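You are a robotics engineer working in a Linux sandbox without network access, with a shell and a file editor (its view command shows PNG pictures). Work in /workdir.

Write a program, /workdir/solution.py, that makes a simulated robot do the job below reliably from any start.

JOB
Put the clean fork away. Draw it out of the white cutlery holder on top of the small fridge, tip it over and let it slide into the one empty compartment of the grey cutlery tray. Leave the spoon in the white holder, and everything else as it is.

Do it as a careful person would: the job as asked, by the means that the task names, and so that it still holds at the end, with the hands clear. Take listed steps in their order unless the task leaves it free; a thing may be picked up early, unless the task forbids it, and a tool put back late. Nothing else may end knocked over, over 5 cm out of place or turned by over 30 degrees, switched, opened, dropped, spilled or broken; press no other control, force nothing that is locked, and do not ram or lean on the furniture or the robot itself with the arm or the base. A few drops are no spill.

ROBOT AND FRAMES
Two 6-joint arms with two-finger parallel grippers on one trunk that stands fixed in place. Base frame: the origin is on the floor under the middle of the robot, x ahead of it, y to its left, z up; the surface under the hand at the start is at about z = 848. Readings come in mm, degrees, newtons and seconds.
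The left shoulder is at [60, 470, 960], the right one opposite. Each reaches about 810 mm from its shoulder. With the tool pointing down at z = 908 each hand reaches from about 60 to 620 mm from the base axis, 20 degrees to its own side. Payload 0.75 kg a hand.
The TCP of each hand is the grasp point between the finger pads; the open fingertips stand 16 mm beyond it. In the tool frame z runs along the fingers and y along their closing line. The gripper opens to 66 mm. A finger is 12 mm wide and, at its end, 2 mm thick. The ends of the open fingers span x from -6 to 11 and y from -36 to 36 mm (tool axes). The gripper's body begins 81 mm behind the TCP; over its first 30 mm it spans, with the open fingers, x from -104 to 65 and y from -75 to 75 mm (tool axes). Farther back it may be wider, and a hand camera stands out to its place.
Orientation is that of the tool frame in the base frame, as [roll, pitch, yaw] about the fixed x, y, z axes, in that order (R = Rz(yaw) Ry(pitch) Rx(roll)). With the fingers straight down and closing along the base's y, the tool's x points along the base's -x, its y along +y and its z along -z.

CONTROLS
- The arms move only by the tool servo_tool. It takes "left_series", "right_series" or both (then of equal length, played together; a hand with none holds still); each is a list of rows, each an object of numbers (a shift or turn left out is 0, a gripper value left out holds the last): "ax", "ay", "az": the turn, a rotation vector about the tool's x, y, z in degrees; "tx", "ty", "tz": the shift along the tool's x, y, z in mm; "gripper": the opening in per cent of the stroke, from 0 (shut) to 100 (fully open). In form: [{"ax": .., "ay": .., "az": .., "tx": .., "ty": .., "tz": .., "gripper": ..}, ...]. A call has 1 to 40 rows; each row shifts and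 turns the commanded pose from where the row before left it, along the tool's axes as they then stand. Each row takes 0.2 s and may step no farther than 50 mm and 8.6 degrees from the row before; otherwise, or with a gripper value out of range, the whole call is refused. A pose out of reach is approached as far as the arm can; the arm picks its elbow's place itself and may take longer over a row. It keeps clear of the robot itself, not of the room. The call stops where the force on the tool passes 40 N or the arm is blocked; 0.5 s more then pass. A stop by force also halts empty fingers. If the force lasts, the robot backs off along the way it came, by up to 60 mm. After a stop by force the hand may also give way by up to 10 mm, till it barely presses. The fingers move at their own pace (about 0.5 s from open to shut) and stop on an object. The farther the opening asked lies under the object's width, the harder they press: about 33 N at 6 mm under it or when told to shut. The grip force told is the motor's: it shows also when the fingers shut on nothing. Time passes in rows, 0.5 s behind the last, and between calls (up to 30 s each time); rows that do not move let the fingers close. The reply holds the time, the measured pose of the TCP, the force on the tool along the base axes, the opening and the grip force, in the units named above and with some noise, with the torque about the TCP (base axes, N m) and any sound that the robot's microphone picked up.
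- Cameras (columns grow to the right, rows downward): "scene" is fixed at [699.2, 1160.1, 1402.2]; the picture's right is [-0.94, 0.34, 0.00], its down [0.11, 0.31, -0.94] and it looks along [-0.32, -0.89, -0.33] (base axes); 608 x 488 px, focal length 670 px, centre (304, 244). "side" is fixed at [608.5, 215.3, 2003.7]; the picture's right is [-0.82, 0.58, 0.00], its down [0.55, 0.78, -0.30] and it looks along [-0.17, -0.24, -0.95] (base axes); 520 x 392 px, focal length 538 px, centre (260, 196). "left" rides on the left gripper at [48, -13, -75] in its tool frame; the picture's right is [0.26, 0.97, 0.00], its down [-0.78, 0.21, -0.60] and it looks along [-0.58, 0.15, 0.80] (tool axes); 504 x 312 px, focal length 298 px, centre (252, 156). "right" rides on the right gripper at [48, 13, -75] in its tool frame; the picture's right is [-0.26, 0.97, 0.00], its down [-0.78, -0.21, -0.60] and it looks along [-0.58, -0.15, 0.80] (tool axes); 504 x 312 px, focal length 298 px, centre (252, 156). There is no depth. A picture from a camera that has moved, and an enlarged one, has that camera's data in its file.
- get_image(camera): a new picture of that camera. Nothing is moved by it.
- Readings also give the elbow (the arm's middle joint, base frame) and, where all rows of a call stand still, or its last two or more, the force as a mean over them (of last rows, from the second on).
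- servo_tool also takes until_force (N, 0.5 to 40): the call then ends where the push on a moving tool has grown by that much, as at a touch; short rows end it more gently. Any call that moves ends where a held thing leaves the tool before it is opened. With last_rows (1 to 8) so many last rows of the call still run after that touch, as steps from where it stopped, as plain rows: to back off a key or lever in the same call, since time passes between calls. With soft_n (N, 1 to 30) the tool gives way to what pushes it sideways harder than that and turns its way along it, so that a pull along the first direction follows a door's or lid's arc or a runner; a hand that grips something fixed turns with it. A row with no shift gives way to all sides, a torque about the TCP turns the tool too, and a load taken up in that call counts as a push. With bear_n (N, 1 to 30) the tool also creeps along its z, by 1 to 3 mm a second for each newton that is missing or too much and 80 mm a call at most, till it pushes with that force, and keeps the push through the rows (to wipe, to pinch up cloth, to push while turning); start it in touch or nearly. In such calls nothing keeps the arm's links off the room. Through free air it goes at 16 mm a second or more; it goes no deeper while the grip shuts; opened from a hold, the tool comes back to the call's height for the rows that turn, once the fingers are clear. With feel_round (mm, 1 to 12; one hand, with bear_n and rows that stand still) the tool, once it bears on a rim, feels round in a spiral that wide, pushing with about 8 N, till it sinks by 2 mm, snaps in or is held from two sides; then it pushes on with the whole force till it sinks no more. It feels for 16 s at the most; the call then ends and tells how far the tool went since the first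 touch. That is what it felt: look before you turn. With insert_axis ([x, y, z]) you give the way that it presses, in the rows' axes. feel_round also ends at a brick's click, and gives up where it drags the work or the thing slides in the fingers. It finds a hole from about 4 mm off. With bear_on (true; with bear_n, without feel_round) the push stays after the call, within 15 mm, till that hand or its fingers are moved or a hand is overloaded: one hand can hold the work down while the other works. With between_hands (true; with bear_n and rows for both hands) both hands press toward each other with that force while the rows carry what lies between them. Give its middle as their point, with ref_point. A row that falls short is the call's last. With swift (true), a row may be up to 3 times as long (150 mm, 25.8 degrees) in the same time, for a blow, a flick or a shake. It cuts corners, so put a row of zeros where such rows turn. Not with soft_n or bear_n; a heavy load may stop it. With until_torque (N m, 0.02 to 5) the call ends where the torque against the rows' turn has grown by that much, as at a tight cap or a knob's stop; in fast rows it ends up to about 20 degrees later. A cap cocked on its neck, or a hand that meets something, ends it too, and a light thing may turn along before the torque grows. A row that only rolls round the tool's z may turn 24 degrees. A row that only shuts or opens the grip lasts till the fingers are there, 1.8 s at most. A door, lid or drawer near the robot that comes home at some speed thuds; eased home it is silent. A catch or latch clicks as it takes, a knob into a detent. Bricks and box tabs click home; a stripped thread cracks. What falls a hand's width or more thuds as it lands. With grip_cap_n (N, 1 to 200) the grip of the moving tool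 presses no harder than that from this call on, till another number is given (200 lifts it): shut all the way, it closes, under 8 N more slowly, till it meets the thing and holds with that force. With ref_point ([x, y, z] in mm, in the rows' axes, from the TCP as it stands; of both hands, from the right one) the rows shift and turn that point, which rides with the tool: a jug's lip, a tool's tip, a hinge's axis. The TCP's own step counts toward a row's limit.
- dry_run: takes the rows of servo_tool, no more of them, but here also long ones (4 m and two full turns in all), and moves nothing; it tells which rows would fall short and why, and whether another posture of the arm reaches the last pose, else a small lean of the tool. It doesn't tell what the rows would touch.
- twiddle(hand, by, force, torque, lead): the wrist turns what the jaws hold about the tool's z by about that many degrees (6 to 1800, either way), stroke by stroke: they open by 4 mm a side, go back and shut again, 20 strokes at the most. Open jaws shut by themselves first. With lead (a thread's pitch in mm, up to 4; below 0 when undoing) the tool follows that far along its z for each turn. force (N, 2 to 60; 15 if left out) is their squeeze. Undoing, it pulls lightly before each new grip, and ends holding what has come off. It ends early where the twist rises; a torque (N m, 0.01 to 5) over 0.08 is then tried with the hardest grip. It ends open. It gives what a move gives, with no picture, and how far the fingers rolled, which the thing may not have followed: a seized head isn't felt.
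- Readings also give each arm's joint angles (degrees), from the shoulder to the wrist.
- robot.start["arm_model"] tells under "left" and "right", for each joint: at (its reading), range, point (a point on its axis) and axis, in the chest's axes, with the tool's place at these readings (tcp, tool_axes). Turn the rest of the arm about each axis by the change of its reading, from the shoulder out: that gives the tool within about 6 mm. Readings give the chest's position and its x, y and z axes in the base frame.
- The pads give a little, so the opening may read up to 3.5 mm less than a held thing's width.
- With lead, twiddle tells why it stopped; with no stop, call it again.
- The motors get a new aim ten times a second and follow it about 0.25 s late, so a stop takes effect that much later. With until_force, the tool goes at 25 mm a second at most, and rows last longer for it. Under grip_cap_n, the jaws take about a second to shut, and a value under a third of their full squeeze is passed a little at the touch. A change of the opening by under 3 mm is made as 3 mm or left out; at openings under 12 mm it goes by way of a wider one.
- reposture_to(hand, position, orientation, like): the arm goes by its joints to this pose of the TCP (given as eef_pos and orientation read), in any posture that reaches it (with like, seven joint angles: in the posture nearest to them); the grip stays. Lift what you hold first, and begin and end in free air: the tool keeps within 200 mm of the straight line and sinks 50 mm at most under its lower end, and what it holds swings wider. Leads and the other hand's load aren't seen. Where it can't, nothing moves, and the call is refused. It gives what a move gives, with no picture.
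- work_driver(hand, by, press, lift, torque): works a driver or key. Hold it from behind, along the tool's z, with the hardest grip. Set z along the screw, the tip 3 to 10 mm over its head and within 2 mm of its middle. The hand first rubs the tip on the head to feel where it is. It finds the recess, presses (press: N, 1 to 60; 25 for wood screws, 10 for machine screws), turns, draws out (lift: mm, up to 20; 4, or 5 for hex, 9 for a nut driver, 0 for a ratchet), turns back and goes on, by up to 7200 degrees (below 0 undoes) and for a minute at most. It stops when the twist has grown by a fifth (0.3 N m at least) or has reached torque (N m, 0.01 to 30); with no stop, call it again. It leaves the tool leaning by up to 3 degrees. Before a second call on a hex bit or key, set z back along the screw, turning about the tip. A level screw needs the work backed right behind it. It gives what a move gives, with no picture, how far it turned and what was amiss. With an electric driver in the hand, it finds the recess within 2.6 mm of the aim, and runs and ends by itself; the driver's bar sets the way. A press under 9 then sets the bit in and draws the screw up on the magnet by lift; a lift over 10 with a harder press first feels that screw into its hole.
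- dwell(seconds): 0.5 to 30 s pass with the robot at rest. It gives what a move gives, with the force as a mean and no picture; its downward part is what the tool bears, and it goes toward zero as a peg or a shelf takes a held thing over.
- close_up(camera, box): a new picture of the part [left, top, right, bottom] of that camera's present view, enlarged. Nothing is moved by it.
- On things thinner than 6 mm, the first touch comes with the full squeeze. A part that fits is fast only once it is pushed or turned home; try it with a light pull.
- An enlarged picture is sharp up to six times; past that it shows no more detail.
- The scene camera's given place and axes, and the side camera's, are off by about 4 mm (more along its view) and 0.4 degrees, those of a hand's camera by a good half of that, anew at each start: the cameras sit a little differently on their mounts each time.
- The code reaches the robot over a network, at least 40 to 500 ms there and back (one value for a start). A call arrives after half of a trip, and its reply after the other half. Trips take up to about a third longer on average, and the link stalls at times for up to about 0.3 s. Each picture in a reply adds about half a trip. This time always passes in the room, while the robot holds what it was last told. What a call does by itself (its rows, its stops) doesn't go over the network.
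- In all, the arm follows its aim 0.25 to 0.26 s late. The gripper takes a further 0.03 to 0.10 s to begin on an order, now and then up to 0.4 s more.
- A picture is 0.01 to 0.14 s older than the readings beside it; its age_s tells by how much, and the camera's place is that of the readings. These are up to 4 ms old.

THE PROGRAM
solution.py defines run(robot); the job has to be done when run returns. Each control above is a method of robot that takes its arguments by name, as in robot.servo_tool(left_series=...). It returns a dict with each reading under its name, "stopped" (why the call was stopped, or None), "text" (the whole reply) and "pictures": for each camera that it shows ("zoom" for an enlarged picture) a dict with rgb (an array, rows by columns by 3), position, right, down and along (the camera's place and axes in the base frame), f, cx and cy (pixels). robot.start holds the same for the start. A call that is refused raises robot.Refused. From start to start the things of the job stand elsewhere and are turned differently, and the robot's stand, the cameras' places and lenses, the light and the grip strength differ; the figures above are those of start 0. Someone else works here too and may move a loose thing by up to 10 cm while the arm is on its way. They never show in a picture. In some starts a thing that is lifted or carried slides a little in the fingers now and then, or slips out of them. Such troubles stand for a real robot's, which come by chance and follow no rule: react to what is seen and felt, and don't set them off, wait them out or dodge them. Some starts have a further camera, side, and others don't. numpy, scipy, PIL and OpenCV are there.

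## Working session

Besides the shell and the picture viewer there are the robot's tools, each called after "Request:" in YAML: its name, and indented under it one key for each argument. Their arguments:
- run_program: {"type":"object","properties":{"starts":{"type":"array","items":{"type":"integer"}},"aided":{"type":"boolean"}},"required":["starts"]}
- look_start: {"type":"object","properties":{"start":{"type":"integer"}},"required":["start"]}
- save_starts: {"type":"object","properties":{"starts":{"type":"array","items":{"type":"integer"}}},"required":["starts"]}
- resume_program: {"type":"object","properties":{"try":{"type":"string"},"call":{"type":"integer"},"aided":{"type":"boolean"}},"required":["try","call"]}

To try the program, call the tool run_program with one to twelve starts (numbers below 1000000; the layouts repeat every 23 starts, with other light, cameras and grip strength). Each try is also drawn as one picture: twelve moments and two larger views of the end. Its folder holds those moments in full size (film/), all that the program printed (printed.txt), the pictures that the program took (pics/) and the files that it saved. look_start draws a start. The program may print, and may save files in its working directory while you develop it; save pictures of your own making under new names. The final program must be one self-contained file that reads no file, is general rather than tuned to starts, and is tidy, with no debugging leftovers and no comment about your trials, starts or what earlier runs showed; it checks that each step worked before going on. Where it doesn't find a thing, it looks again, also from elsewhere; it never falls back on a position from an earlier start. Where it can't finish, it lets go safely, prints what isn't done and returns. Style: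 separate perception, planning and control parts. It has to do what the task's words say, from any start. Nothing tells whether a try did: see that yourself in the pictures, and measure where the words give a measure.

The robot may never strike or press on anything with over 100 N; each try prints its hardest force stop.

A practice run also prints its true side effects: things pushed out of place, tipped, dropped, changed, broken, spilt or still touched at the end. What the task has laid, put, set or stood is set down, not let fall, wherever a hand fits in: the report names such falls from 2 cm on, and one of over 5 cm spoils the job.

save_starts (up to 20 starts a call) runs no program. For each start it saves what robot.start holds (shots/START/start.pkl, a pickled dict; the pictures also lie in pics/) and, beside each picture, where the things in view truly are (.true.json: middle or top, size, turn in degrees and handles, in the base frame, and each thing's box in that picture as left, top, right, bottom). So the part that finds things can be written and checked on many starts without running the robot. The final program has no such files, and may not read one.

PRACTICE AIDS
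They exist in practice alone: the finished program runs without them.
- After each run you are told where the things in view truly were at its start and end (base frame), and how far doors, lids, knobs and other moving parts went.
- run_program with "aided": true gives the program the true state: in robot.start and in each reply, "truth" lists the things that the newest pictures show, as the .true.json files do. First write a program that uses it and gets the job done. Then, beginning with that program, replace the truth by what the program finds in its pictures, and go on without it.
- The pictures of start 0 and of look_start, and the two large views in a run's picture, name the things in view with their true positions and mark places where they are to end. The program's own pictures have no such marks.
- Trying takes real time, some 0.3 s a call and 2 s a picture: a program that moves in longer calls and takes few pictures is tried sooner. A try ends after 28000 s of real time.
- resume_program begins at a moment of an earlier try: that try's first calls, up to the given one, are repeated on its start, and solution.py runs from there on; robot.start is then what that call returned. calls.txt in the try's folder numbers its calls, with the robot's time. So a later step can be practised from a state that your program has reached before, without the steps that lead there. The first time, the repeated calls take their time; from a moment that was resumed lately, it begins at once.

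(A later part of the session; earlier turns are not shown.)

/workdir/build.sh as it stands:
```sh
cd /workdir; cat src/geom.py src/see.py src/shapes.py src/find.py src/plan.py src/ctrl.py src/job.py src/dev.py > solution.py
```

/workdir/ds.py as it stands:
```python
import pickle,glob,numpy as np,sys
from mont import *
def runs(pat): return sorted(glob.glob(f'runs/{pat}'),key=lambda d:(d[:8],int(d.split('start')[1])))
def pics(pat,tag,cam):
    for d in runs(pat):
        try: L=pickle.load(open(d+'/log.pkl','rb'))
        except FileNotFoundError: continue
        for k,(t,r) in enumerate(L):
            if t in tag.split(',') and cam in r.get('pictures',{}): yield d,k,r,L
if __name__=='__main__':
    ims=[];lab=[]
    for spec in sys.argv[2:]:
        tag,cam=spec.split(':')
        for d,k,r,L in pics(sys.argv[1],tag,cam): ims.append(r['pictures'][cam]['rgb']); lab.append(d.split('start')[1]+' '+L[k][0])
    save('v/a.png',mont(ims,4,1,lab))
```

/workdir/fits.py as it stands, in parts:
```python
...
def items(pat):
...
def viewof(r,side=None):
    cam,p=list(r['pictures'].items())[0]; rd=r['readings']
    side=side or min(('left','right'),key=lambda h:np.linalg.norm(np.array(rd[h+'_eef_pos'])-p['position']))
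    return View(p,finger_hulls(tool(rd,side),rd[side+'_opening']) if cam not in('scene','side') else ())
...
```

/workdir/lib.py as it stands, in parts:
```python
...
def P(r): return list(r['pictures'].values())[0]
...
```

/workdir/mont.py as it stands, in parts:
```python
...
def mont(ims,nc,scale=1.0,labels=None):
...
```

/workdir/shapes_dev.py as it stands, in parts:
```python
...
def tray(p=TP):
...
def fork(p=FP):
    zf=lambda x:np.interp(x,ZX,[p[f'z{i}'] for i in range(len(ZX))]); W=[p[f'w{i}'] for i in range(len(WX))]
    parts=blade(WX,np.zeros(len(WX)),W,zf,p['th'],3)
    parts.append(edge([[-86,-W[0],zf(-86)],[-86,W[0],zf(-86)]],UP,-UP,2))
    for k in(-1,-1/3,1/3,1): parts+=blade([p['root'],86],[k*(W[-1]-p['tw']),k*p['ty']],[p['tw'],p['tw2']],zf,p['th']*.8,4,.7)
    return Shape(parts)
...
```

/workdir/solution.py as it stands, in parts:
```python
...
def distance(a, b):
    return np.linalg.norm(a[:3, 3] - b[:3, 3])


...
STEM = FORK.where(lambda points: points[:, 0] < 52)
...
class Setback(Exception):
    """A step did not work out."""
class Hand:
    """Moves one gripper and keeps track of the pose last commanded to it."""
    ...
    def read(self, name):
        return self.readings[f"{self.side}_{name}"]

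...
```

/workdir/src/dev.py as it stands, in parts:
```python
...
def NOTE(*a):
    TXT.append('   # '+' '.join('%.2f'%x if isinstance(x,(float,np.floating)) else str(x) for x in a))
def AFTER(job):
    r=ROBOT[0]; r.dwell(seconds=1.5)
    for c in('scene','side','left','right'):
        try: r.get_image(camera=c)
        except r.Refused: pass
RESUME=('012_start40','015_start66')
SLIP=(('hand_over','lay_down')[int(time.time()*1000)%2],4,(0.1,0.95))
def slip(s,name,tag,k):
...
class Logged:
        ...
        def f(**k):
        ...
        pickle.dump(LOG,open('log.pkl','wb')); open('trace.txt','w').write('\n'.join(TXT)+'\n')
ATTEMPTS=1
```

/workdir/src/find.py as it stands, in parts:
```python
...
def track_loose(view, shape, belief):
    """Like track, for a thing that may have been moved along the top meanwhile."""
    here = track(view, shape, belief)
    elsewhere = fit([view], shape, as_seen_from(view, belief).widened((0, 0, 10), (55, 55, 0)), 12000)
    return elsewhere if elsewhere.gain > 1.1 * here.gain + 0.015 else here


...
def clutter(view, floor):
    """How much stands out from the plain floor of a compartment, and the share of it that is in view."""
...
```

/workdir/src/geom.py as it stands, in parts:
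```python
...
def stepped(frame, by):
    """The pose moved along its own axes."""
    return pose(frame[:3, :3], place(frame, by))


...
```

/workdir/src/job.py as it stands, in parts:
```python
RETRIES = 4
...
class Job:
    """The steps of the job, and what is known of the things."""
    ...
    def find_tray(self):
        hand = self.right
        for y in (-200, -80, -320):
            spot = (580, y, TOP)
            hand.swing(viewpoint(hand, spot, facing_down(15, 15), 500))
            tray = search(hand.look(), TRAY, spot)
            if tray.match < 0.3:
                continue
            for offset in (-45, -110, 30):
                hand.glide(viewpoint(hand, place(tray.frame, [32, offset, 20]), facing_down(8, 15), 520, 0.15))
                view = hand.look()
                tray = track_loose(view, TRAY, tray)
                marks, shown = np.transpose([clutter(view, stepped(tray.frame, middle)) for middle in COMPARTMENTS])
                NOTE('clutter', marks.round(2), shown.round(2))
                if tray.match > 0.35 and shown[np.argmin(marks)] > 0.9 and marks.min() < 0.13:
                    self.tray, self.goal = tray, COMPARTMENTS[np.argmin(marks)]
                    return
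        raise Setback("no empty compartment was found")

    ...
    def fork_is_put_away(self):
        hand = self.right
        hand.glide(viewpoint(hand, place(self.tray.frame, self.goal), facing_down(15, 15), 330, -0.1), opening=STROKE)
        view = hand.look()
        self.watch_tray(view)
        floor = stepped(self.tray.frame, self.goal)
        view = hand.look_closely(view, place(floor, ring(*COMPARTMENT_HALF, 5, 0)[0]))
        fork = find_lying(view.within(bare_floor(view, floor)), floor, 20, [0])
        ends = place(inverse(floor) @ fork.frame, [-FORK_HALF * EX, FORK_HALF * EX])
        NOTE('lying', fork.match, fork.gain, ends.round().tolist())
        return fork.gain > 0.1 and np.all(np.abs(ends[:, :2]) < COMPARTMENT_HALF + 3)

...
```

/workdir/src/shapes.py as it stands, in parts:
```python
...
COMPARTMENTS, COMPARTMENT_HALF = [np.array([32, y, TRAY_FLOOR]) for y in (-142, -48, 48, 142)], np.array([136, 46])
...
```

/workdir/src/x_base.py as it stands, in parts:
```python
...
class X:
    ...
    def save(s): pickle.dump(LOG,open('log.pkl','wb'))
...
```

```bash
cd /workdir; python3 - <<'E'
s=open('src/find.py').read()
s=s.replace("return elsewhere if elsewhere.gain > 1.1 * here.gain + 0.015 else here","return elsewhere if elsewhere.gain * elsewhere.match > 1.25 * here.gain * here.match else here")
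open('src/find.py','w').write(s)
s=open('src/job.py').read()
s=s.replace('''        if tray.match < 0.3:
            raise Setback("the tray is no longer in sight")
        moved, self.tray = distance(tray.frame, self.tray.frame), tray
        return moved
''','''        if tray.match < 0.25:
            raise Setback("the tray is no longer in sight")
        before, self.tray = self.tray, tray
        if distance(tray.frame, before.frame) > 45:
            raise Setback("the tray has been moved")
''')
s=s.replace('''        NOTE('lying', fork.match, fork.gain, ends.round().tolist())''','''        NOTE('lying', fork.match, fork.gain, ends.round().tolist(), *clutter(view, floor))''')
open('src/job.py','w').write(s)
s=open('src/dev.py').read()
s=s.replace("SLIP=(('hand_over','lay_down')[int(time.time()*1000)%2],4,(0.1,0.95))","SLIP=None").replace("ATTEMPTS=1\n","").replace("ATTEMPTS=1","")
a=s.index("def AFTER(job)"); b=s.index("RESUME=")
s=s[:a]+s[b:]
open('src/dev.py','w').write(s)
E
cat > src/mode_neg.py <<'E'
def _neg(self):
    self.find_tray(); print('empty reads as', self.fork_is_put_away())
Job.advance=_neg
E
sh build.sh; cat src/mode_neg.py >> solution.py; python3 -c "import solution"; grep -h -A1 "watch_handle.*get_image" runs/01[34]*/trace.txt >/dev/null; python3 - <<'E'
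import sys; sys.path.insert(0,'/workdir')
from fits import *
o=[]
for pat in('012*','013*','014*'):
    for d,tag,r,fits in items(pat):
        t=[f for f in fits if f['shape']=='TRAY']
        if t and not tag.startswith('find_tray'): o.append(np.linalg.norm(t[0]['frame'][:3,3]-t[0]['prior'][:3,3]))
print(np.percentile(o,[50,90,100]))
E
```

```text
[ 4.4 12.3 27.6]
```

Request:
run_program:
  starts: [85,86,87,88,89,90,91,92]
  aided: true

```text
start 85: the program ran to its end; ended at 13 s after 7 calls; force stops 0; side effects: none; picture: runs/019_start85/film.png
truly, at the start (base frame, mm): fork middle [603.0, 36.0, 947.0], turned 160.0 degrees; cutlery tray top [642.0, -222.0, 854.0], turned 90.0 degrees; tablespoon middle [601.0, -5.0, 951.0], turned -175.0 degrees; bottle opener middle [467.0, -350.0, 866.0], turned 94.0 degrees; teaspoon middle [583.0, -101.0, 861.0], turned 180.0 degrees; spoon middle [629.0, -297.0, 863.0], turned 179.0 degrees; cutlery tray middle [609.0, -270.0, 870.0], turned 90.0 degrees; cutlery holder middle [609.0, 10.0, 917.0], turned 90.0 degrees; spoon middle [659.0, -340.0, 863.0], turned -179.0 degrees; spoon middle [643.0, -378.0, 885.0], turned 89.0 degrees; teaspoon middle [699.0, -152.0, 861.0], turned -180.0 degrees; teaspoon middle [701.0, -122.0, 861.0], turned -180.0 degrees
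truly, at the end (base frame, mm): fork middle [603.0, 36.0, 947.0], turned 160.0 degrees; cutlery tray top [642.0, -222.0, 854.0], turned 90.0 degrees; tablespoon middle [601.0, -5.0, 951.0], turned -175.0 degrees; bottle opener middle [467.0, -350.0, 866.0], turned 94.0 degrees; cutlery tray middle [609.0, -270.0, 870.0], turned 90.0 degrees; spoon middle [629.0, -297.0, 863.0], turned 179.0 degrees; teaspoon middle [583.0, -101.0, 861.0], turned 180.0 degrees; spoon middle [659.0, -340.0, 863.0], turned -179.0 degrees; spoon middle [643.0, -378.0, 885.0], turned 89.0 degrees; teaspoon middle [699.0, -152.0, 861.0], turned -180.0 degrees; teaspoon middle [701.0, -122.0, 861.0], turned -180.0 degrees; cutlery holder middle [609.0, 10.0, 917.0], turned 90.0 degrees
empty reads as False
The fork lies in the compartment that was empty.

start 86: the program ran to its end; ended at 11 s after 7 calls; force stops 0; side effects: none; picture: runs/019_start86/film.png
truly, at the start (base frame, mm): fork middle [562.0, 136.0, 947.0], turned 160.0 degrees; cutlery tray top [601.0, -122.0, 854.0], turned 90.0 degrees; tablespoon middle [560.0, 95.0, 951.0], turned -175.0 degrees; bottle opener middle [426.0, -250.0, 866.0], turned 94.0 degrees; teaspoon middle [542.0, -1.0, 861.0], turned -180.0 degrees; spoon middle [588.0, -197.0, 863.0], turned 179.0 degrees; cutlery tray middle [568.0, -170.0, 870.0], turned 90.0 degrees; cutlery holder middle [568.0, 110.0, 917.0], turned 90.0 degrees; spoon middle [618.0, -240.0, 863.0], turned -179.0 degrees; spoon middle [602.0, -278.0, 885.0], turned 89.0 degrees; teaspoon middle [658.0, -52.0, 861.0], turned -180.0 degrees
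truly, at the end (base frame, mm): fork middle [562.0, 136.0, 947.0], turned 160.0 degrees; cutlery tray top [601.0, -122.0, 854.0], turned 90.0 degrees; tablespoon middle [560.0, 95.0, 951.0], turned -175.0 degrees; bottle opener middle [426.0, -250.0, 866.0], turned 94.0 degrees; teaspoon middle [542.0, -1.0, 861.0], turned -180.0 degrees; cutlery tray middle [568.0, -170.0, 870.0], turned 90.0 degrees; spoon middle [588.0, -197.0, 863.0], turned 179.0 degrees; spoon middle [618.0, -240.0, 863.0], turned -179.0 degrees; spoon middle [602.0, -278.0, 885.0], turned 89.0 degrees; teaspoon middle [658.0, -52.0, 861.0], turned -180.0 degrees; teaspoon middle [660.0, -22.0, 861.0], turned -180.0 degrees; cutlery holder middle [568.0, 110.0, 917.0], turned 90.0 degrees
empty reads as False
The fork lies in the compartment that was empty.

start 87: the program ran to its end; ended at 10 s after 7 calls; force stops 0; side effects: none; picture: runs/019_start87/film.png
truly, at the start (base frame, mm): fork middle [547.0, 136.0, 947.0], turned 160.0 degrees; cutlery tray top [586.0, -122.0, 854.0], turned 90.0 degrees; tablespoon middle [545.0, 95.0, 951.0], turned -175.0 degrees; bottle opener middle [411.0, -250.0, 866.0], turned 94.0 degrees; teaspoon middle [527.0, -1.0, 861.0], turned 180.0 degrees; spoon middle [573.0, -197.0, 863.0], turned 179.0 degrees; cutlery tray middle [553.0, -170.0, 870.0], turned 90.0 degrees; cutlery holder middle [553.0, 110.0, 917.0], turned 90.0 degrees; spoon middle [603.0, -240.0, 863.0], turned -179.0 degrees; spoon middle [587.0, -278.0, 885.0], turned 89.0 degrees; teaspoon middle [643.0, -52.0, 861.0], turned -180.0 degrees; teaspoon middle [645.0, -22.0, 861.0], turned -180.0 degrees
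truly, at the end (base frame, mm): fork middle [547.0, 136.0, 947.0], turned 160.0 degrees; cutlery tray top [586.0, -122.0, 854.0], turned 90.0 degrees; tablespoon middle [545.0, 95.0, 951.0], turned -175.0 degrees; bottle opener middle [411.0, -250.0, 866.0], turned 94.0 degrees; spoon middle [573.0, -197.0, 863.0], turned 179.0 degrees; cutlery tray middle [553.0, -170.0, 870.0], turned 90.0 degrees; teaspoon middle [527.0, -1.0, 861.0], turned 180.0 degrees; spoon middle [603.0, -240.0, 863.0], turned -179.0 degrees; spoon middle [587.0, -278.0, 885.0], turned 89.0 degrees; teaspoon middle [643.0, -52.0, 861.0], turned -180.0 degrees; teaspoon middle [645.0, -22.0, 861.0], turned -180.0 degrees; cutlery holder middle [553.0, 110.0, 917.0], turned 90.0 degrees
empty reads as False
The fork lies in the compartment that was empty.

start 88: the program ran to its end; ended at 14 s after 7 calls; force stops 0; side effects: none; picture: runs/019_start88/film.png
truly, at the start (base frame, mm): fork middle [535.0, 136.0, 947.0], turned 160.0 degrees; cutlery tray top [574.0, -122.0, 854.0], turned 90.0 degrees; tablespoon middle [533.0, 95.0, 951.0], turned -175.0 degrees; bottle opener middle [399.0, -250.0, 866.0], turned 94.0 degrees; spoon middle [561.0, -197.0, 863.0], turned 179.0 degrees; cutlery tray middle [541.0, -170.0, 870.0], turned 90.0 degrees; teaspoon middle [515.0, -1.0, 861.0], turned 180.0 degrees; spoon middle [591.0, -240.0, 863.0], turned -179.0 degrees; spoon middle [575.0, -278.0, 885.0], turned 89.0 degrees; teaspoon middle [631.0, -52.0, 861.0], turned -180.0 degrees; cutlery holder middle [541.0, 110.0, 917.0], turned 90.0 degrees; teaspoon middle [633.0, -22.0, 861.0], turned -180.0 degrees
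truly, at the end (base frame, mm): fork middle [535.0, 136.0, 947.0], turned 160.0 degrees; cutlery tray top [574.0, -122.0, 854.0], turned 90.0 degrees; tablespoon middle [533.0, 95.0, 951.0], turned -175.0 degrees; bottle opener middle [399.0, -250.0, 866.0], turned 94.0 degrees; spoon middle [561.0, -197.0, 863.0], turned 179.0 degrees; cutlery tray middle [541.0, -170.0, 870.0], turned 90.0 degrees; teaspoon middle [515.0, -1.0, 861.0], turned 180.0 degrees; spoon middle [591.0, -240.0, 863.0], turned -179.0 degrees; spoon middle [575.0, -278.0, 885.0], turned 89.0 degrees; teaspoon middle [631.0, -52.0, 861.0], turned -180.0 degrees; teaspoon middle [633.0, -22.0, 861.0], turned -180.0 degrees; cutlery holder middle [541.0, 110.0, 917.0], turned 90.0 degrees
empty reads as False
The fork lies in the compartment that was empty.

start 89: the program ran to its end; ended at 10 s after 7 calls; force stops 0; side effects: none; picture: runs/019_start89/film.png
truly, at the start (base frame, mm): fork middle [603.0, 36.0, 947.0], turned 160.0 degrees; cutlery tray top [642.0, -222.0, 854.0], turned 90.0 degrees; tablespoon middle [601.0, -5.0, 951.0], turned -175.0 degrees; bottle opener middle [467.0, -350.0, 866.0], turned 94.0 degrees; spoon middle [629.0, -297.0, 863.0], turned 179.0 degrees; cutlery tray middle [609.0, -270.0, 870.0], turned 90.0 degrees; teaspoon middle [583.0, -101.0, 861.0], turned 180.0 degrees; spoon middle [659.0, -340.0, 863.0], turned -179.0 degrees; cutlery holder middle [609.0, 10.0, 917.0], turned 90.0 degrees; spoon middle [643.0, -378.0, 885.0], turned 89.0 degrees; teaspoon middle [699.0, -152.0, 861.0], turned -180.0 degrees; teaspoon middle [701.0, -122.0, 861.0], turned -180.0 degrees
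truly, at the end (base frame, mm): fork middle [603.0, 36.0, 947.0], turned 160.0 degrees; cutlery tray top [642.0, -222.0, 854.0], turned 90.0 degrees; tablespoon middle [601.0, -5.0, 951.0], turned -175.0 degrees; bottle opener middle [467.0, -350.0, 866.0], turned 94.0 degrees; spoon middle [629.0, -297.0, 863.0], turned 179.0 degrees; cutlery tray middle [609.0, -270.0, 870.0], turned 90.0 degrees; teaspoon middle [583.0, -101.0, 861.0], turned 180.0 degrees; spoon middle [659.0, -340.0, 863.0], turned -179.0 degrees; spoon middle [643.0, -378.0, 885.0], turned 89.0 degrees; teaspoon middle [699.0, -152.0, 861.0], turned -180.0 degrees; teaspoon middle [701.0, -122.0, 861.0], turned -180.0 degrees; cutlery holder middle [609.0, 10.0, 917.0], turned 90.0 degrees
empty reads as False
The fork lies in the compartment that was empty.

start 90: the program ran to its end; ended at 12 s after 7 calls; force stops 0; side effects: none; picture: runs/019_start90/film.png
truly, at the start (base frame, mm): fork middle [562.0, 136.0, 947.0], turned 160.0 degrees; cutlery tray top [601.0, -122.0, 854.0], turned 90.0 degrees; tablespoon middle [560.0, 95.0, 951.0], turned -175.0 degrees; bottle opener middle [426.0, -250.0, 866.0], turned 94.0 degrees; teaspoon middle [542.0, -1.0, 861.0], turned 180.0 degrees; spoon middle [588.0, -197.0, 863.0], turned 179.0 degrees; cutlery tray middle [568.0, -170.0, 870.0], turned 90.0 degrees; cutlery holder middle [568.0, 110.0, 917.0], turned 90.0 degrees; spoon middle [618.0, -240.0, 863.0], turned -179.0 degrees; spoon middle [602.0, -278.0, 885.0], turned 89.0 degrees; teaspoon middle [658.0, -52.0, 861.0], turned -180.0 degrees; teaspoon middle [660.0, -22.0, 861.0], turned -180.0 degrees
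truly, at the end (base frame, mm): fork middle [562.0, 136.0, 947.0], turned 160.0 degrees; cutlery tray top [601.0, -122.0, 854.0], turned 90.0 degrees; tablespoon middle [560.0, 95.0, 951.0], turned -175.0 degrees; bottle opener middle [426.0, -250.0, 866.0], turned 94.0 degrees; spoon middle [588.0, -197.0, 863.0], turned 179.0 degrees; cutlery tray middle [568.0, -170.0, 870.0], turned 90.0 degrees; spoon middle [618.0, -240.0, 863.0], turned -179.0 degrees; teaspoon middle [542.0, -1.0, 861.0], turned 180.0 degrees; spoon middle [602.0, -278.0, 885.0], turned 89.0 degrees; teaspoon middle [658.0, -52.0, 861.0], turned -180.0 degrees; teaspoon middle [660.0, -22.0, 861.0], turned -180.0 degrees; cutlery holder middle [568.0, 110.0, 917.0], turned 90.0 degrees
empty reads as False
The fork lies in the compartment that was empty.

start 91: the program ran to its end; ended at 12 s after 7 calls; force stops 0; side effects: none; picture: runs/019_start91/film.png
truly, at the start (base frame, mm): fork middle [547.0, 136.0, 947.0], turned 160.0 degrees; cutlery tray top [586.0, -122.0, 854.0], turned 90.0 degrees; tablespoon middle [545.0, 95.0, 951.0], turned -175.0 degrees; bottle opener middle [411.0, -250.0, 866.0], turned 94.0 degrees; teaspoon middle [527.0, -1.0, 861.0], turned 180.0 degrees; spoon middle [573.0, -197.0, 863.0], turned 179.0 degrees; cutlery tray middle [553.0, -170.0, 870.0], turned 90.0 degrees; cutlery holder middle [553.0, 110.0, 917.0], turned 90.0 degrees; spoon middle [603.0, -240.0, 863.0], turned -179.0 degrees; spoon middle [587.0, -278.0, 885.0], turned 89.0 degrees; teaspoon middle [643.0, -52.0, 861.0], turned -180.0 degrees; teaspoon middle [645.0, -22.0, 861.0], turned -180.0 degrees
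truly, at the end (base frame, mm): fork middle [547.0, 136.0, 947.0], turned 160.0 degrees; cutlery tray top [586.0, -122.0, 854.0], turned 90.0 degrees; tablespoon middle [545.0, 95.0, 951.0], turned -175.0 degrees; bottle opener middle [411.0, -250.0, 866.0], turned 94.0 degrees; teaspoon middle [527.0, -1.0, 861.0], turned 180.0 degrees; cutlery tray middle [553.0, -170.0, 870.0], turned 90.0 degrees; spoon middle [573.0, -197.0, 863.0], turned 179.0 degrees; spoon middle [603.0, -240.0, 863.0], turned -179.0 degrees; spoon middle [587.0, -278.0, 885.0], turned 89.0 degrees; teaspoon middle [643.0, -52.0, 861.0], turned -180.0 degrees; teaspoon middle [645.0, -22.0, 861.0], turned -180.0 degrees; cutlery holder middle [553.0, 110.0, 917.0], turned 90.0 degrees
empty reads as False
The fork lies in the compartment that was empty.

start 92: the program ran to its end; ended at 10 s after 7 calls; force stops 0; side effects: none; picture: runs/019_start92/film.png
truly, at the start (base frame, mm): fork middle [530.0, 136.0, 947.0], turned 160.0 degrees; cutlery tray top [569.0, -122.0, 854.0], turned 90.0 degrees; tablespoon middle [528.0, 95.0, 951.0], turned -175.0 degrees; bottle opener middle [394.0, -250.0, 866.0], turned 94.0 degrees; teaspoon middle [510.0, -1.0, 861.0], turned 180.0 degrees; spoon middle [556.0, -197.0, 863.0], turned 179.0 degrees; cutlery tray middle [536.0, -170.0, 870.0], turned 90.0 degrees; cutlery holder middle [536.0, 110.0, 917.0], turned 90.0 degrees; spoon middle [586.0, -240.0, 863.0], turned -179.0 degrees; spoon middle [570.0, -278.0, 885.0], turned 89.0 degrees; teaspoon middle [626.0, -52.0, 861.0], turned -180.0 degrees; teaspoon middle [628.0, -22.0, 861.0], turned -180.0 degrees
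truly, at the end (base frame, mm): fork middle [530.0, 136.0, 947.0], turned 160.0 degrees; cutlery tray top [569.0, -122.0, 854.0], turned 90.0 degrees; tablespoon middle [528.0, 95.0, 951.0], turned -175.0 degrees; bottle opener middle [394.0, -250.0, 866.0], turned 94.0 degrees; cutlery tray middle [536.0, -170.0, 870.0], turned 90.0 degrees; spoon middle [556.0, -197.0, 863.0], turned 179.0 degrees; teaspoon middle [510.0, -1.0, 861.0], turned 180.0 degrees; spoon middle [586.0, -240.0, 863.0], turned -179.0 degrees; spoon middle [570.0, -278.0, 885.0], turned 89.0 degrees; teaspoon middle [626.0, -52.0, 861.0], turned -180.0 degrees; teaspoon middle [628.0, -22.0, 861.0], turned -180.0 degrees; cutlery holder middle [536.0, 110.0, 917.0], turned 90.0 degrees
empty reads as False
The fork lies in the compartment that was empty.
```

```bash
cd /workdir; grep -h lying runs/019*/trace.txt | cut -c1-120; cat > t38.py <<'E'
from fits import *
o=[]
for pat in('013*','014*','015*'):
    for d,tag,r,fits in items(pat):
        t=[f for f in fits if f['shape']=='TRAY']
        if t: tray=t[0]['frame']
        if tag.startswith('fork_is') and 'zoom' in r['pictures']:
            v=viewof(r,'right'); fl=stepped(tray,COMPARTMENTS[2]); o.append(clutter(v,fl))
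print(np.round(sorted(o),2).T.tolist())
E
python3 t38.py
```

```text
   # lying 0.05 0.05 [[-70.0, -20.0, 8.0], [102.0, -16.0, 7.0]] 0.04 1.00
   # lying 0.00 0.00 [[-86.0, -5.0, 7.0], [86.0, -6.0, 7.0]] 0.07 1.00
   # lying 0.00 0.00 [[-87.0, -3.0, 7.0], [84.0, -14.0, 7.0]] 0.03 1.00
   # lying 0.00 0.00 [[-86.0, -2.0, 7.0], [86.0, -3.0, 7.0]] 0.09 1.00
   # lying 0.01 0.01 [[-84.0, -15.0, 7.0], [88.0, -26.0, 7.0]] 0.03 1.00
   # lying 0.01 0.01 [[-88.0, -6.0, 7.0], [84.0, -11.0, 7.0]] 0.03 1.00
   # lying 0.00 0.00 [[-86.0, 1.0, 7.0], [86.0, 1.0, 7.0]] 0.07 1.00
   # lying 0.00 0.00 [[-86.0, -2.0, 7.0], [86.0, -10.0, 7.0]] 0.03 1.00
[[0.10999999940395355, 0.10999999940395355, 0.10999999940395355, 0.10999999940395355, 0.10999999940395355, 0.10999999940395355, 0.10999999940395355, 0.11999999731779099, 0.12999999523162842, 0.12999999523162842, 0.12999999523162842, 0.12999999523162842, 0.12999999523162842, 0.12999999523162842, 0.12999999523162842, 0.12999999523162842, 0.14000000059604645, 0.14000000059604645, 0.14000000059604645, 0.15000000596046448, 0.15000000596046448, 0.1599999964237213, 0.2199999988079071], [1.0, 1.0, 1.0, 1.0, 1.0, 1.0, 1.0, 1.0, 1.0, 1.0, 1.0, 1.0, 1.0, 1.0, 1.0, 1.0, 1.0, 1.0, 1.0, 1.0, 1.0, 1.0, 1.0]]
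```

```bash
cd /workdir; sed -i 's/return fork.gain > 0.1 and/return fork.gain > 0.12 and/' src/job.py; cat > src/mode_force.py <<'E'
import os
def _scenario():
    for n in range(99):
        try: os.mkdir('/workdir/scn/%d'%n); return n
        except FileExistsError: pass
_run2=run
def run(robot):
    global RETRIES, find_in_hand, fit
    sc=['view2','view3','taken','lay','giveleft','giveright'][_scenario()%6]; print('scenario',sc); count=[0]
    if sc in('view2','view3','giveleft'):
        _fit=fit
        def fit(views,shape,belief,samples=3000,*a,**k):
            b=_fit(views,shape,belief,samples,*a,**k)
            if shape is STEM and samples==16000:
                count[0]+=1; print('handle view',count[0],round(float(b.match),2))
                if count[0]<dict(view2=2,view3=3,giveleft=99)[sc]: b.match=0
            return b
    if sc=='taken':
        _f=find_in_hand
        def find_in_hand(*a):
            b=_f(*a); count[0]+=1
            if count[0]==1: b.match=0
            return b
    if sc in('lay','giveright'):
        _g=Hand.let_go
        def let_go(self):
            if self.side=='right' and self.held is not None:
                count[0]+=1
                if count[0]==1: self.aim=self.pose; raise Setback('forced')
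            _g(self)
        Hand.let_go=let_go
    if sc.startswith('give'): RETRIES=0
    _run2(robot)
E
rm -rf scn; mkdir scn; chmod 777 scn; sh build.sh; cat src/mode_force.py >> solution.py; python3 -c "import solution"; grep -h "# clutter" runs/01[2-9]*/trace.txt | python3 -c "
import sys,re,numpy as np
a=np.array([[float(x) for x in re.findall(r'[\d.]+',l)] for l in sys.stdin]); print(len(a),a.min(0),a.max(0))"
```

```text
58 [0.1  0.44 0.03 0.23 0.95 1.   1.   0.79] [0.52 0.72 0.07 0.5  1.   1.   1.   0.98]
```

Request:
run_program:
  starts: [93,94,95,96,97,98]
  aided: true

```text
start 93: the program ran to its end; ended at 326 s after 172 calls; force stops 0; side effects: none; picture: runs/020_start93/film.png
truly, at the start (base frame, mm): fork middle [522.0, 136.0, 947.0], turned 160.0 degrees; cutlery tray top [561.0, -122.0, 854.0], turned 90.0 degrees; tablespoon middle [520.0, 95.0, 951.0], turned -175.0 degrees; bottle opener middle [386.0, -250.0, 866.0], turned 94.0 degrees; spoon middle [548.0, -197.0, 863.0], turned 179.0 degrees; cutlery tray middle [528.0, -170.0, 870.0], turned 90.0 degrees; teaspoon middle [502.0, -1.0, 861.0], turned 180.0 degrees; spoon middle [578.0, -240.0, 863.0], turned -179.0 degrees; spoon middle [562.0, -278.0, 885.0], turned 89.0 degrees; teaspoon middle [618.0, -52.0, 861.0], turned -180.0 degrees; teaspoon middle [620.0, -22.0, 861.0], turned -180.0 degrees; cutlery holder middle [528.0, 110.0, 917.0], turned 90.0 degrees
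truly, at the end (base frame, mm): fork middle [556.0, -107.0, 861.0], turned 4.0 degrees; cutlery tray top [561.0, -122.0, 854.0], turned 90.0 degrees; tablespoon middle [520.0, 95.0, 951.0], turned -175.0 degrees; bottle opener middle [386.0, -250.0, 866.0], turned 94.0 degrees; spoon middle [548.0, -197.0, 863.0], turned 179.0 degrees; spoon middle [562.0, -278.0, 885.0], turned 89.0 degrees; spoon middle [578.0, -240.0, 863.0], turned -179.0 degrees; cutlery tray middle [528.0, -170.0, 870.0], turned 90.0 degrees; cutlery holder middle [528.0, 110.0, 917.0], turned 90.0 degrees; teaspoon middle [502.0, -1.0, 861.0], turned 180.0 degrees
scenario lay
Setback: forced
Setback: no empty compartment was found
Setback: no empty compartment was found
Setback: no empty compartment was found
Setback: no empty compartment was found
Not done: the fork could not be put into the tray's empty compartment.

start 94: the program ran to its end; ended at 116 s after 58 calls; force stops 0; side effects: none; picture: runs/020_start94/film.png
truly, at the start (base frame, mm): fork middle [509.0, 86.0, 947.0], turned 160.0 degrees; cutlery tray top [548.0, -172.0, 854.0], turned 90.0 degrees; tablespoon middle [507.0, 45.0, 951.0], turned -175.0 degrees; bottle opener middle [373.0, -300.0, 866.0], turned 94.0 degrees; teaspoon middle [489.0, -51.0, 861.0], turned -180.0 degrees; cutlery tray middle [515.0, -220.0, 870.0], turned 90.0 degrees; spoon middle [535.0, -247.0, 863.0], turned 179.0 degrees; cutlery holder middle [515.0, 60.0, 917.0], turned 90.0 degrees; spoon middle [565.0, -290.0, 863.0], turned -179.0 degrees; spoon middle [549.0, -328.0, 885.0], turned 89.0 degrees; teaspoon middle [605.0, -102.0, 861.0], turned -180.0 degrees; teaspoon middle [607.0, -72.0, 861.0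], turned -180.0 degrees
truly, at the end (base frame, mm): fork middle [549.0, -162.0, 861.0], turned 2.0 degrees; cutlery tray top [548.0, -172.0, 854.0], turned 90.0 degrees; tablespoon middle [507.0, 45.0, 951.0], turned -175.0 degrees; bottle opener middle [373.0, -300.0, 866.0], turned 94.0 degrees; cutlery tray middle [515.0, -220.0, 870.0], turned 90.0 degrees; spoon middle [535.0, -247.0, 863.0], turned 179.0 degrees; teaspoon middle [489.0, -51.0, 861.0], turned -180.0 degrees; spoon middle [565.0, -290.0, 863.0], turned -179.0 degrees; spoon middle [549.0, -328.0, 885.0], turned 89.0 degrees; teaspoon middle [605.0, -102.0, 861.0], turned -180.0 degrees; teaspoon middle [607.0, -72.0, 861.0], turned -180.0 degrees; cutlery holder middle [515.0, 61.0, 917.0], turned 89.0 degrees
scenario view3
handle view 1 0.45
handle view 2 0.36
handle view 3 0.45
The fork lies in the compartment that was empty.

start 95: the program ran to its end; ended at 113 s after 61 calls; force stops 0; side effects: none; picture: runs/020_start95/film.png
truly, at the start (base frame, mm): fork middle [606.0, 175.0, 941.0], turned 152.0 degrees; cutlery tray top [643.0, -90.0, 854.0], turned 90.0 degrees; tablespoon middle [602.0, 137.0, 948.0], turned 172.0 degrees; bottle opener middle [468.0, -218.0, 866.0], turned 94.0 degrees; teaspoon middle [584.0, 31.0, 861.0], turned -180.0 degrees; spoon middle [630.0, -165.0, 863.0], turned 179.0 degrees; cutlery tray middle [610.0, -138.0, 870.0], turned 90.0 degrees; spoon middle [660.0, -208.0, 863.0], turned -179.0 degrees; spoon middle [644.0, -246.0, 885.0], turned 89.0 degrees
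truly, at the end (base frame, mm): fork middle [617.0, -89.0, 861.0], turned 4.0 degrees; cutlery tray top [643.0, -90.0, 854.0], turned 90.0 degrees; tablespoon middle [602.0, 137.0, 948.0], turned 172.0 degrees; bottle opener middle [468.0, -218.0, 866.0], turned 94.0 degrees; spoon middle [630.0, -165.0, 863.0], turned 179.0 degrees; cutlery holder middle [610.0, 147.0, 914.0], turned 90.0 degrees
scenario giveright
Setback: forced
Setback: out of the right arm's reach
Not done: the fork could not be put into the tray's empty compartment.

start 96: the program ran to its end; ended at 54 s after 29 calls; force stops 0; side effects: none; picture: runs/020_start96/film.png
truly, at the start (base frame, mm): fork middle [532.0, 86.0, 947.0], turned 160.0 degrees; cutlery tray top [571.0, -172.0, 854.0], turned 90.0 degrees; tablespoon middle [530.0, 45.0, 951.0], turned -175.0 degrees; teaspoon middle [512.0, -51.0, 861.0], turned 180.0 degrees; bottle opener middle [396.0, -300.0, 866.0], turned 94.0 degrees; cutlery tray middle [538.0, -220.0, 870.0], turned 90.0 degrees; cutlery holder middle [538.0, 60.0, 917.0], turned 90.0 degrees; spoon middle [558.0, -247.0, 863.0], turned 179.0 degrees; teaspoon middle [628.0, -102.0, 861.0], turned -180.0 degrees; spoon middle [588.0, -290.0, 863.0], turned -179.0 degrees; teaspoon middle [630.0, -72.0, 861.0], turned -180.0 degrees; spoon middle [572.0, -328.0, 885.0], turned 89.0 degrees
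truly, at the end (base frame, mm): fork middle [533.0, 85.0, 947.0], turned 136.0 degrees; cutlery tray top [571.0, -172.0, 854.0], turned 90.0 degrees; tablespoon middle [530.0, 46.0, 951.0], turned -174.0 degrees; bottle opener middle [396.0, -300.0, 866.0], turned 94.0 degrees; spoon middle [558.0, -247.0, 863.0], turned 179.0 degrees; cutlery tray middle [538.0, -220.0, 870.0], turned 90.0 degrees; spoon middle [572.0, -328.0, 885.0], turned 89.0 degrees; spoon middle [588.0, -290.0, 863.0], turned -179.0 degrees; teaspoon middle [512.0, -51.0, 861.0], turned 180.0 degrees
scenario giveleft
Setback: the fork has left the fingers
Not done: the fork could not be put into the tray's empty compartment.

start 97: the program ran to its end; ended at 87 s after 64 calls; force stops 0; side effects: none; picture: runs/020_start97/film.png
truly, at the start (base frame, mm): fork middle [639.0, 86.0, 947.0], turned 160.0 degrees; cutlery tray top [678.0, -172.0, 854.0], turned 90.0 degrees; tablespoon middle [637.0, 45.0, 951.0], turned -175.0 degrees; bottle opener middle [503.0, -300.0, 866.0], turned 94.0 degrees; teaspoon middle [619.0, -51.0, 861.0], turned -180.0 degrees; spoon middle [665.0, -247.0, 863.0], turned 179.0 degrees; cutlery tray middle [645.0, -220.0, 870.0], turned 90.0 degrees; cutlery holder middle [645.0, 60.0, 917.0], turned 90.0 degrees; spoon middle [695.0, -290.0, 863.0], turned -179.0 degrees; spoon middle [679.0, -328.0, 885.0], turned 89.0 degrees
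truly, at the end (base frame, mm): fork middle [645.0, -164.0, 861.0], turned 1.0 degrees; cutlery tray top [675.0, -174.0, 854.0], turned 90.0 degrees; tablespoon middle [639.0, 47.0, 951.0], turned -174.0 degrees; bottle opener middle [501.0, -303.0, 866.0], turned 94.0 degrees; cutlery tray middle [643.0, -222.0, 870.0], turned 90.0 degrees; spoon middle [663.0, -248.0, 863.0], turned 179.0 degrees; teaspoon middle [615.0, -53.0, 861.0], turned -180.0 degrees; spoon middle [693.0, -291.0, 863.0], turned -179.0 degrees; spoon middle [677.0, -329.0, 885.0], turned 90.0 degrees; teaspoon middle [732.0, -103.0, 861.0], turned -179.0 degrees; teaspoon middle [734.0, -73.0, 861.0], turned -179.0 degrees; cutlery holder middle [646.0, 62.0, 917.0], turned 91.0 degrees
scenario view2
handle view 1 0.5
handle view 2 0.43
The fork lies in the compartment that was empty.

start 98: the program ran to its end; ended at 115 s after 81 calls; force stops 0; side effects: none; picture: runs/020_start98/film.png
truly, at the start (base frame, mm): fork middle [512.0, 86.0, 947.0], turned 160.0 degrees; cutlery tray top [551.0, -172.0, 854.0], turned 90.0 degrees; tablespoon middle [510.0, 45.0, 951.0], turned -175.0 degrees; bottle opener middle [376.0, -300.0, 866.0], turned 94.0 degrees; spoon middle [538.0, -247.0, 863.0], turned 179.0 degrees; cutlery tray middle [518.0, -220.0, 870.0], turned 90.0 degrees; teaspoon middle [492.0, -51.0, 861.0], turned 180.0 degrees; spoon middle [568.0, -290.0, 863.0], turned -179.0 degrees; spoon middle [552.0, -328.0, 885.0], turned 89.0 degrees; teaspoon middle [608.0, -102.0, 861.0], turned -180.0 degrees; cutlery holder middle [518.0, 60.0, 917.0], turned 90.0 degrees; teaspoon middle [610.0, -72.0, 861.0], turned -180.0 degrees
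truly, at the end (base frame, mm): fork middle [549.0, -165.0, 861.0], turned -3.0 degrees; cutlery tray top [551.0, -172.0, 854.0], turned 90.0 degrees; tablespoon middle [510.0, 45.0, 951.0], turned -175.0 degrees; bottle opener middle [376.0, -300.0, 866.0], turned 94.0 degrees; cutlery tray middle [518.0, -220.0, 870.0], turned 90.0 degrees; spoon middle [538.0, -247.0, 863.0], turned 179.0 degrees; teaspoon middle [492.0, -51.0, 861.0], turned 180.0 degrees; spoon middle [568.0, -290.0, 863.0], turned -179.0 degrees; spoon middle [552.0, -328.0, 885.0], turned 89.0 degrees; teaspoon middle [608.0, -102.0, 861.0], turned -180.0 degrees; teaspoon middle [610.0, -72.0, 861.0], turned -180.0 degrees; cutlery holder middle [518.0, 60.0, 917.0], turned 90.0 degrees
scenario taken
Setback: the fingers did not shut on the handle
The fork lies in the compartment that was empty.
```

```bash
cd /workdir; echo 96; grep -v "  fit" runs/020_start96/trace.txt | sed -n '14,40p' | cut -c1-170; echo 95; grep -v "  fit" runs/020_start95/trace.txt | tail -12 | cut -c1-150; echo 93; grep -A4 "find_tray.*get_image" runs/020_start93/trace.txt | grep -v get_image | sed -n '9,32p' | cut -c1-130; echo 97; grep "get_image" runs/020_start97/trace.txt | cut -c1-150 | tail -18
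```

```text
96
13 T26 draw_out:752 left [ 500  133 1026] op 66.0 F [-16   5   0]
14 watch_holder:733 get_image [('fork', [532, 86, 947], 160, 66), ('holder', [538, 60, 917], 90, 0), ('y tray', [538, -220, 870], 90, 0)]
   # standing 0.24 [-6. 24. 96.] [-0.4   0.16  0.9 ] [ 0.91 -0.03  0.41]
15 T30 draw_out:761 left [ 503   90 1004] op 66.0 F [-16   8   1]
16 watch_holder:733 get_image [('fork', [532, 86, 947], 160, 66), ('holder', [538, 60, 917], 90, 0), ('y tray', [538, -220, 870], 90, 0)]
17 T32 draw_out:761 left [ 508   87 1005] op 66.0 F [-17   8   1]
18 watch_holder:733 get_image [('fork', [532, 86, 947], 160, 66), ('holder', [538, 60, 917], 90, 0), ('y tray', [538, -220, 870], 90, 0)]
19 T35 draw_out:766 left [ 509   87 1005] op 2.6 F [-10   4   4]
   # opening 2.60 23.60
20 T39 draw_out:773 left [ 462  100 1170] op 0.0 F [ 1  1 -8]
21 T40 clear_hands:889 right [ 220 -284 1121] op 66.0 F [2 2 1]
22 T41 clear_hands:889 right [ 277 -302 1141] op 66.0 F [ -9  -7 -12]
23 T43 clear_hands:889 left [ 461   99 1173] op 20.0 F [ 4 -1 -5]
24 T44 clear_hands:889 left [ 446  178 1200] op 20.0 F [14 -5  3]
25 T49 clear_hands:889 left [ 322  395 1132] op 65.5 F [ 1 -1 -9]
26 T50  right [ 278 -302 1142] op 66.0 F [-5 -2 -5]
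27 T52  right [ 278 -302 1142] op 66.0 F [-5 -4 -5]
28 T53  left [ 322  397 1134] op 65.5 F [ 2 -2 -5]
29 T54  left [ 322  397 1134] op 65.5 F [ 4 -2 -6]
95
   # inhand 0.40 [-36.   3.  21.] [-0.86  0.14  0.49] 0.00
51 T94 lay_down:855 right [579 -83 880] op 0.0 F [-1  0  4]
52 T95 lay_down:855 right [580 -83 880] op 0.0 F [3 3 4]
53 T96 lay_down:855 right [577 -85 873] op 0.0 F [-4 -4  1]
54 T97 lay_down:855 right [576 -86 873] op 0.0 F [6 4 2]
55 T98 lay_down:855 right [576 -86 874] op 0.0 F [-5 -3  0]
56 T100  right [577 -84 874] op 20.0 F [4 2 2]
57 T102  right [542 -93 963] op 20.0 F [22 19  0]
58 T105  right [ 281 -299 1137] op 65.4 F [8 8 7]
59 T106  left [ 414  220 1225] op 65.8 F [ 5 -1  0]
60 T108  left [ 406  305 1235] op 65.8 F [ 2 -2 -7]
61 T112  left [ 323  397 1131] op 65.8 F [ 2  1 -8]
93
      fit TRAY m 0.42 g 0.17 d [-65  44   1] r [-1  0  5]
      fit TRAY m 0.42 g 0.17 d [-65  44   1] r [-1  0  5]
63 T117 find_tray:702 right [ 193 -205 1109] op 0.8 F [ 7 13  8]
      fit TRAY m 0.28 g 0.06 d [-2 10 -2] r [1 0 0]
      fit TRAY m 0.26 g 0.09 d [-74   5  -2] r [0 0 0]
   # clutter [0.02 0.   0.   0.03] [0.09 0.   0.05 0.12]
65 T121 find_tray:702 right [ 123 -263 1110] op 0.8 F [ 4 11  6]
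      fit TRAY m 0.20 g 0.04 d [-14  11 -13] r [0 2 1]
      fit TRAY m 0.18 g 0.04 d [-16   7  -6] r [-1  1  0]
   # clutter [0. 0. 0. 0.] [0. 0. 0. 0.]
67 T124 find_tray:702 right [  97 -118 1096] op 0.8 F [  0 -15  -8]
      fit TRAY m 0.06 g 0.01 d [6 1 7] r [ 0 -1  0]
      fit TRAY m 0.09 g 0.02 d [ 8 19  0] r [0 0 0]
   # clutter [0. 0. 0. 0.] [0. 0. 0. 0.]
69 T128 find_tray:697 right [ 316 -106 1170] op 0.8 F [-12 -19 -19]
      fit TRAY m 0.40 g 0.19 d [-55 -77  -2] r [-1  1  5]
      fit TRAY m 0.40 g 0.19 d [-55 -77  -2] r [-1  1  5]
71 T133 find_tray:702 right [ 205 -207 1107] op 0.8 F [ 6 13  8]
      fit TRAY m 0.33 g 0.07 d [-13  11  -5] r [1 1 1]
      fit TRAY m 0.25 g 0.10 d [-85   5  -1] r [0 0 0]
   # clutter [0. 0. 0. 0.] [0. 0. 0. 0.]
73 T136 find_tray:702 right [ 197 -261 1100] op 0.8 F [ 4 11  8]
      fit TRAY m 0.25 g 0.05 d [-4  3 -1] r [0 0 0]
      fit TRAY m 0.26 g 0.08 d [-76  -7   4] r [ 0 -1  0]
97
4 find_tray:703 get_image [('fork', [639, 86, 947], 160, 66), ('holder', [645, 60, 917], 90, 0), ('y tray', [645, -220, 870], 90, 0)]
6 find_holder:717 get_image [('fork', [639, 86, 947], 160, 66), ('holder', [645, 60, 917], 90, 0), ('y tray', [645, -220, 870], 90, 0)]
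8 find_holder:722 get_image [('fork', [639, 86, 947], 160, 66), ('holder', [645, 60, 917], 90, 0), ('y tray', [645, -220, 870], 90, 0)]
11 watch_holder:733 get_image [('fork', [639, 86, 947], 160, 66), ('holder', [645, 60, 917], 90, 0), ('y tray', [645, -220, 870], 90, 0)]
14 watch_holder:733 get_image [('fork', [639, 86, 947], 160, 66), ('holder', [645, 60, 917], 90, 0), ('y tray', [645, -220, 870], 90, 0)]
16 watch_holder:733 get_image [('fork', [639, 86, 947], 160, 66), ('holder', [645, 60, 917], 90, 0), ('y tray', [645, -220, 870], 90, 0)]
22 find_handle:789 get_image [('fork', [496, -31, 1129], 124, 79), ('y tray', [645, -220, 870], 90, 0), ('holder', [646, 62, 917], 91, 0)]
24 find_handle:789 get_image [('fork', [496, -31, 1130], 124, 79), ('y tray', [645, -220, 870], 90, 0), ('holder', [646, 62, 917], 91, 0)]
26 hand_over:806 get_image [('fork', [496, -31, 1130], 124, 79), ('y tray', [645, -220, 870], 90, 0), ('holder', [646, 62, 917], 91, 0)]
30 hand_over:806 get_image [('fork', [495, -31, 1131], 124, 79), ('holder', [646, 62, 917], 91, 0), ('y tray', [645, -220, 870], 90, 0)]
36 hand_over:806 get_image [('fork', [495, -31, 1132], 124, 79), ('holder', [646, 62, 917], 91, 0), ('y tray', [645, -220, 870], 90, 0)]
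41 hand_over:806 get_image [('fork', [495, -31, 1133], 124, 79), ('holder', [646, 62, 917], 91, 0), ('y tray', [645, -220, 870], 90, 0)]
43 hand_over:813 get_image [('fork', [496, -31, 1134], 126, 78), ('holder', [646, 62, 917], 91, 0), ('y tray', [645, -220, 870], 90, 0)]
47 watch_handle:827 get_image [('fork', [496, -31, 1135], 126, 78), ('holder', [646, 62, 917], 91, 0), ('y tray', [645, -220, 870], 90, 0)]
50 watch_handle:827 get_image [('fork', [511, -155, 1054], 1, 103), ('y tray', [645, -220, 870], 90, 0), ('holder', [646, 62, 917], 91, 0)]
52 watch_handle:827 get_image [('fork', [564, -160, 972], 1, 104), ('y tray', [645, -220, 870], 90, 0), ('holder', [646, 62, 917], 91, 0)]
54 watch_handle:827 get_image [('fork', [636, -160, 922], 2, 104), ('y tray', [645, -220, 870], 90, 0), ('holder', [646, 62, 917], 91, 0)]
63 fork_is_put_away:862 get_image [('fork', [645, -164, 861], 1, 125), ('y tray', [643, -222, 870], 90, 0), ('holder', [646, 62, 917], 91, 0)]
```

```bash
cd /workdir; python3 - <<'E'
from fits import *
ims=[];lab=[]
for pat in('020_start96','012_start40','020_start98','020_start94'):
    it=[x for x in items(pat) if x[1].startswith('watch_holder')]
    d,tag,r,fits=it[-1]; p=P(r)
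    im=cv2.resize(np.ascontiguousarray(p['rgb'][20:230,110:400]),None,fx=2.5,fy=2.5,interpolation=cv2.INTER_CUBIC); im=(255*(im/255.)**.7).astype(np.uint8)
    ims.append(im); lab.append(pat)
save('v/a.png',mont(ims,2,1,lab))
E
cat runs/020_start96/calls.txt | sed -n 17,22p | cut -c1-200; ls runs/020_start96/film; grep -A3 "opening" runs/012_start40/trace.txt | cut -c1-200
```

```text
17 32.0 s servo_tool
18 32.3 s get_image
19 34.6 s servo_tool
20 38.8 s servo_tool
21 40.0 s servo_tool
22 41.4 s servo_tool
00_0s.png
01_5s.png
02_5s.png
03_11s.png
04_22s.png
05_30s.png
06_30s.png
07_39s.png
08_45s.png
09_50s.png
10_50s.png
11_54s.png
   # opening 3.00
22 T36 draw_out:704 left [ 518  139 1025] op 3.0 F [ 1 -2 -9]
23 draw_out:705 get_image [('fork', [549, 140, 960], 161, 70), ('holder', [562, 111, 917], 93, 0), ('y tray', [568, -170, 870], 90, 0)]
      fit HOLDER m 0.45 g 0.09 d [-6  2 -3] r [0 1 0]Traceback (most recent call last):
  File "<stdin>", line 5, in <module>
IndexError: list index out of range
```

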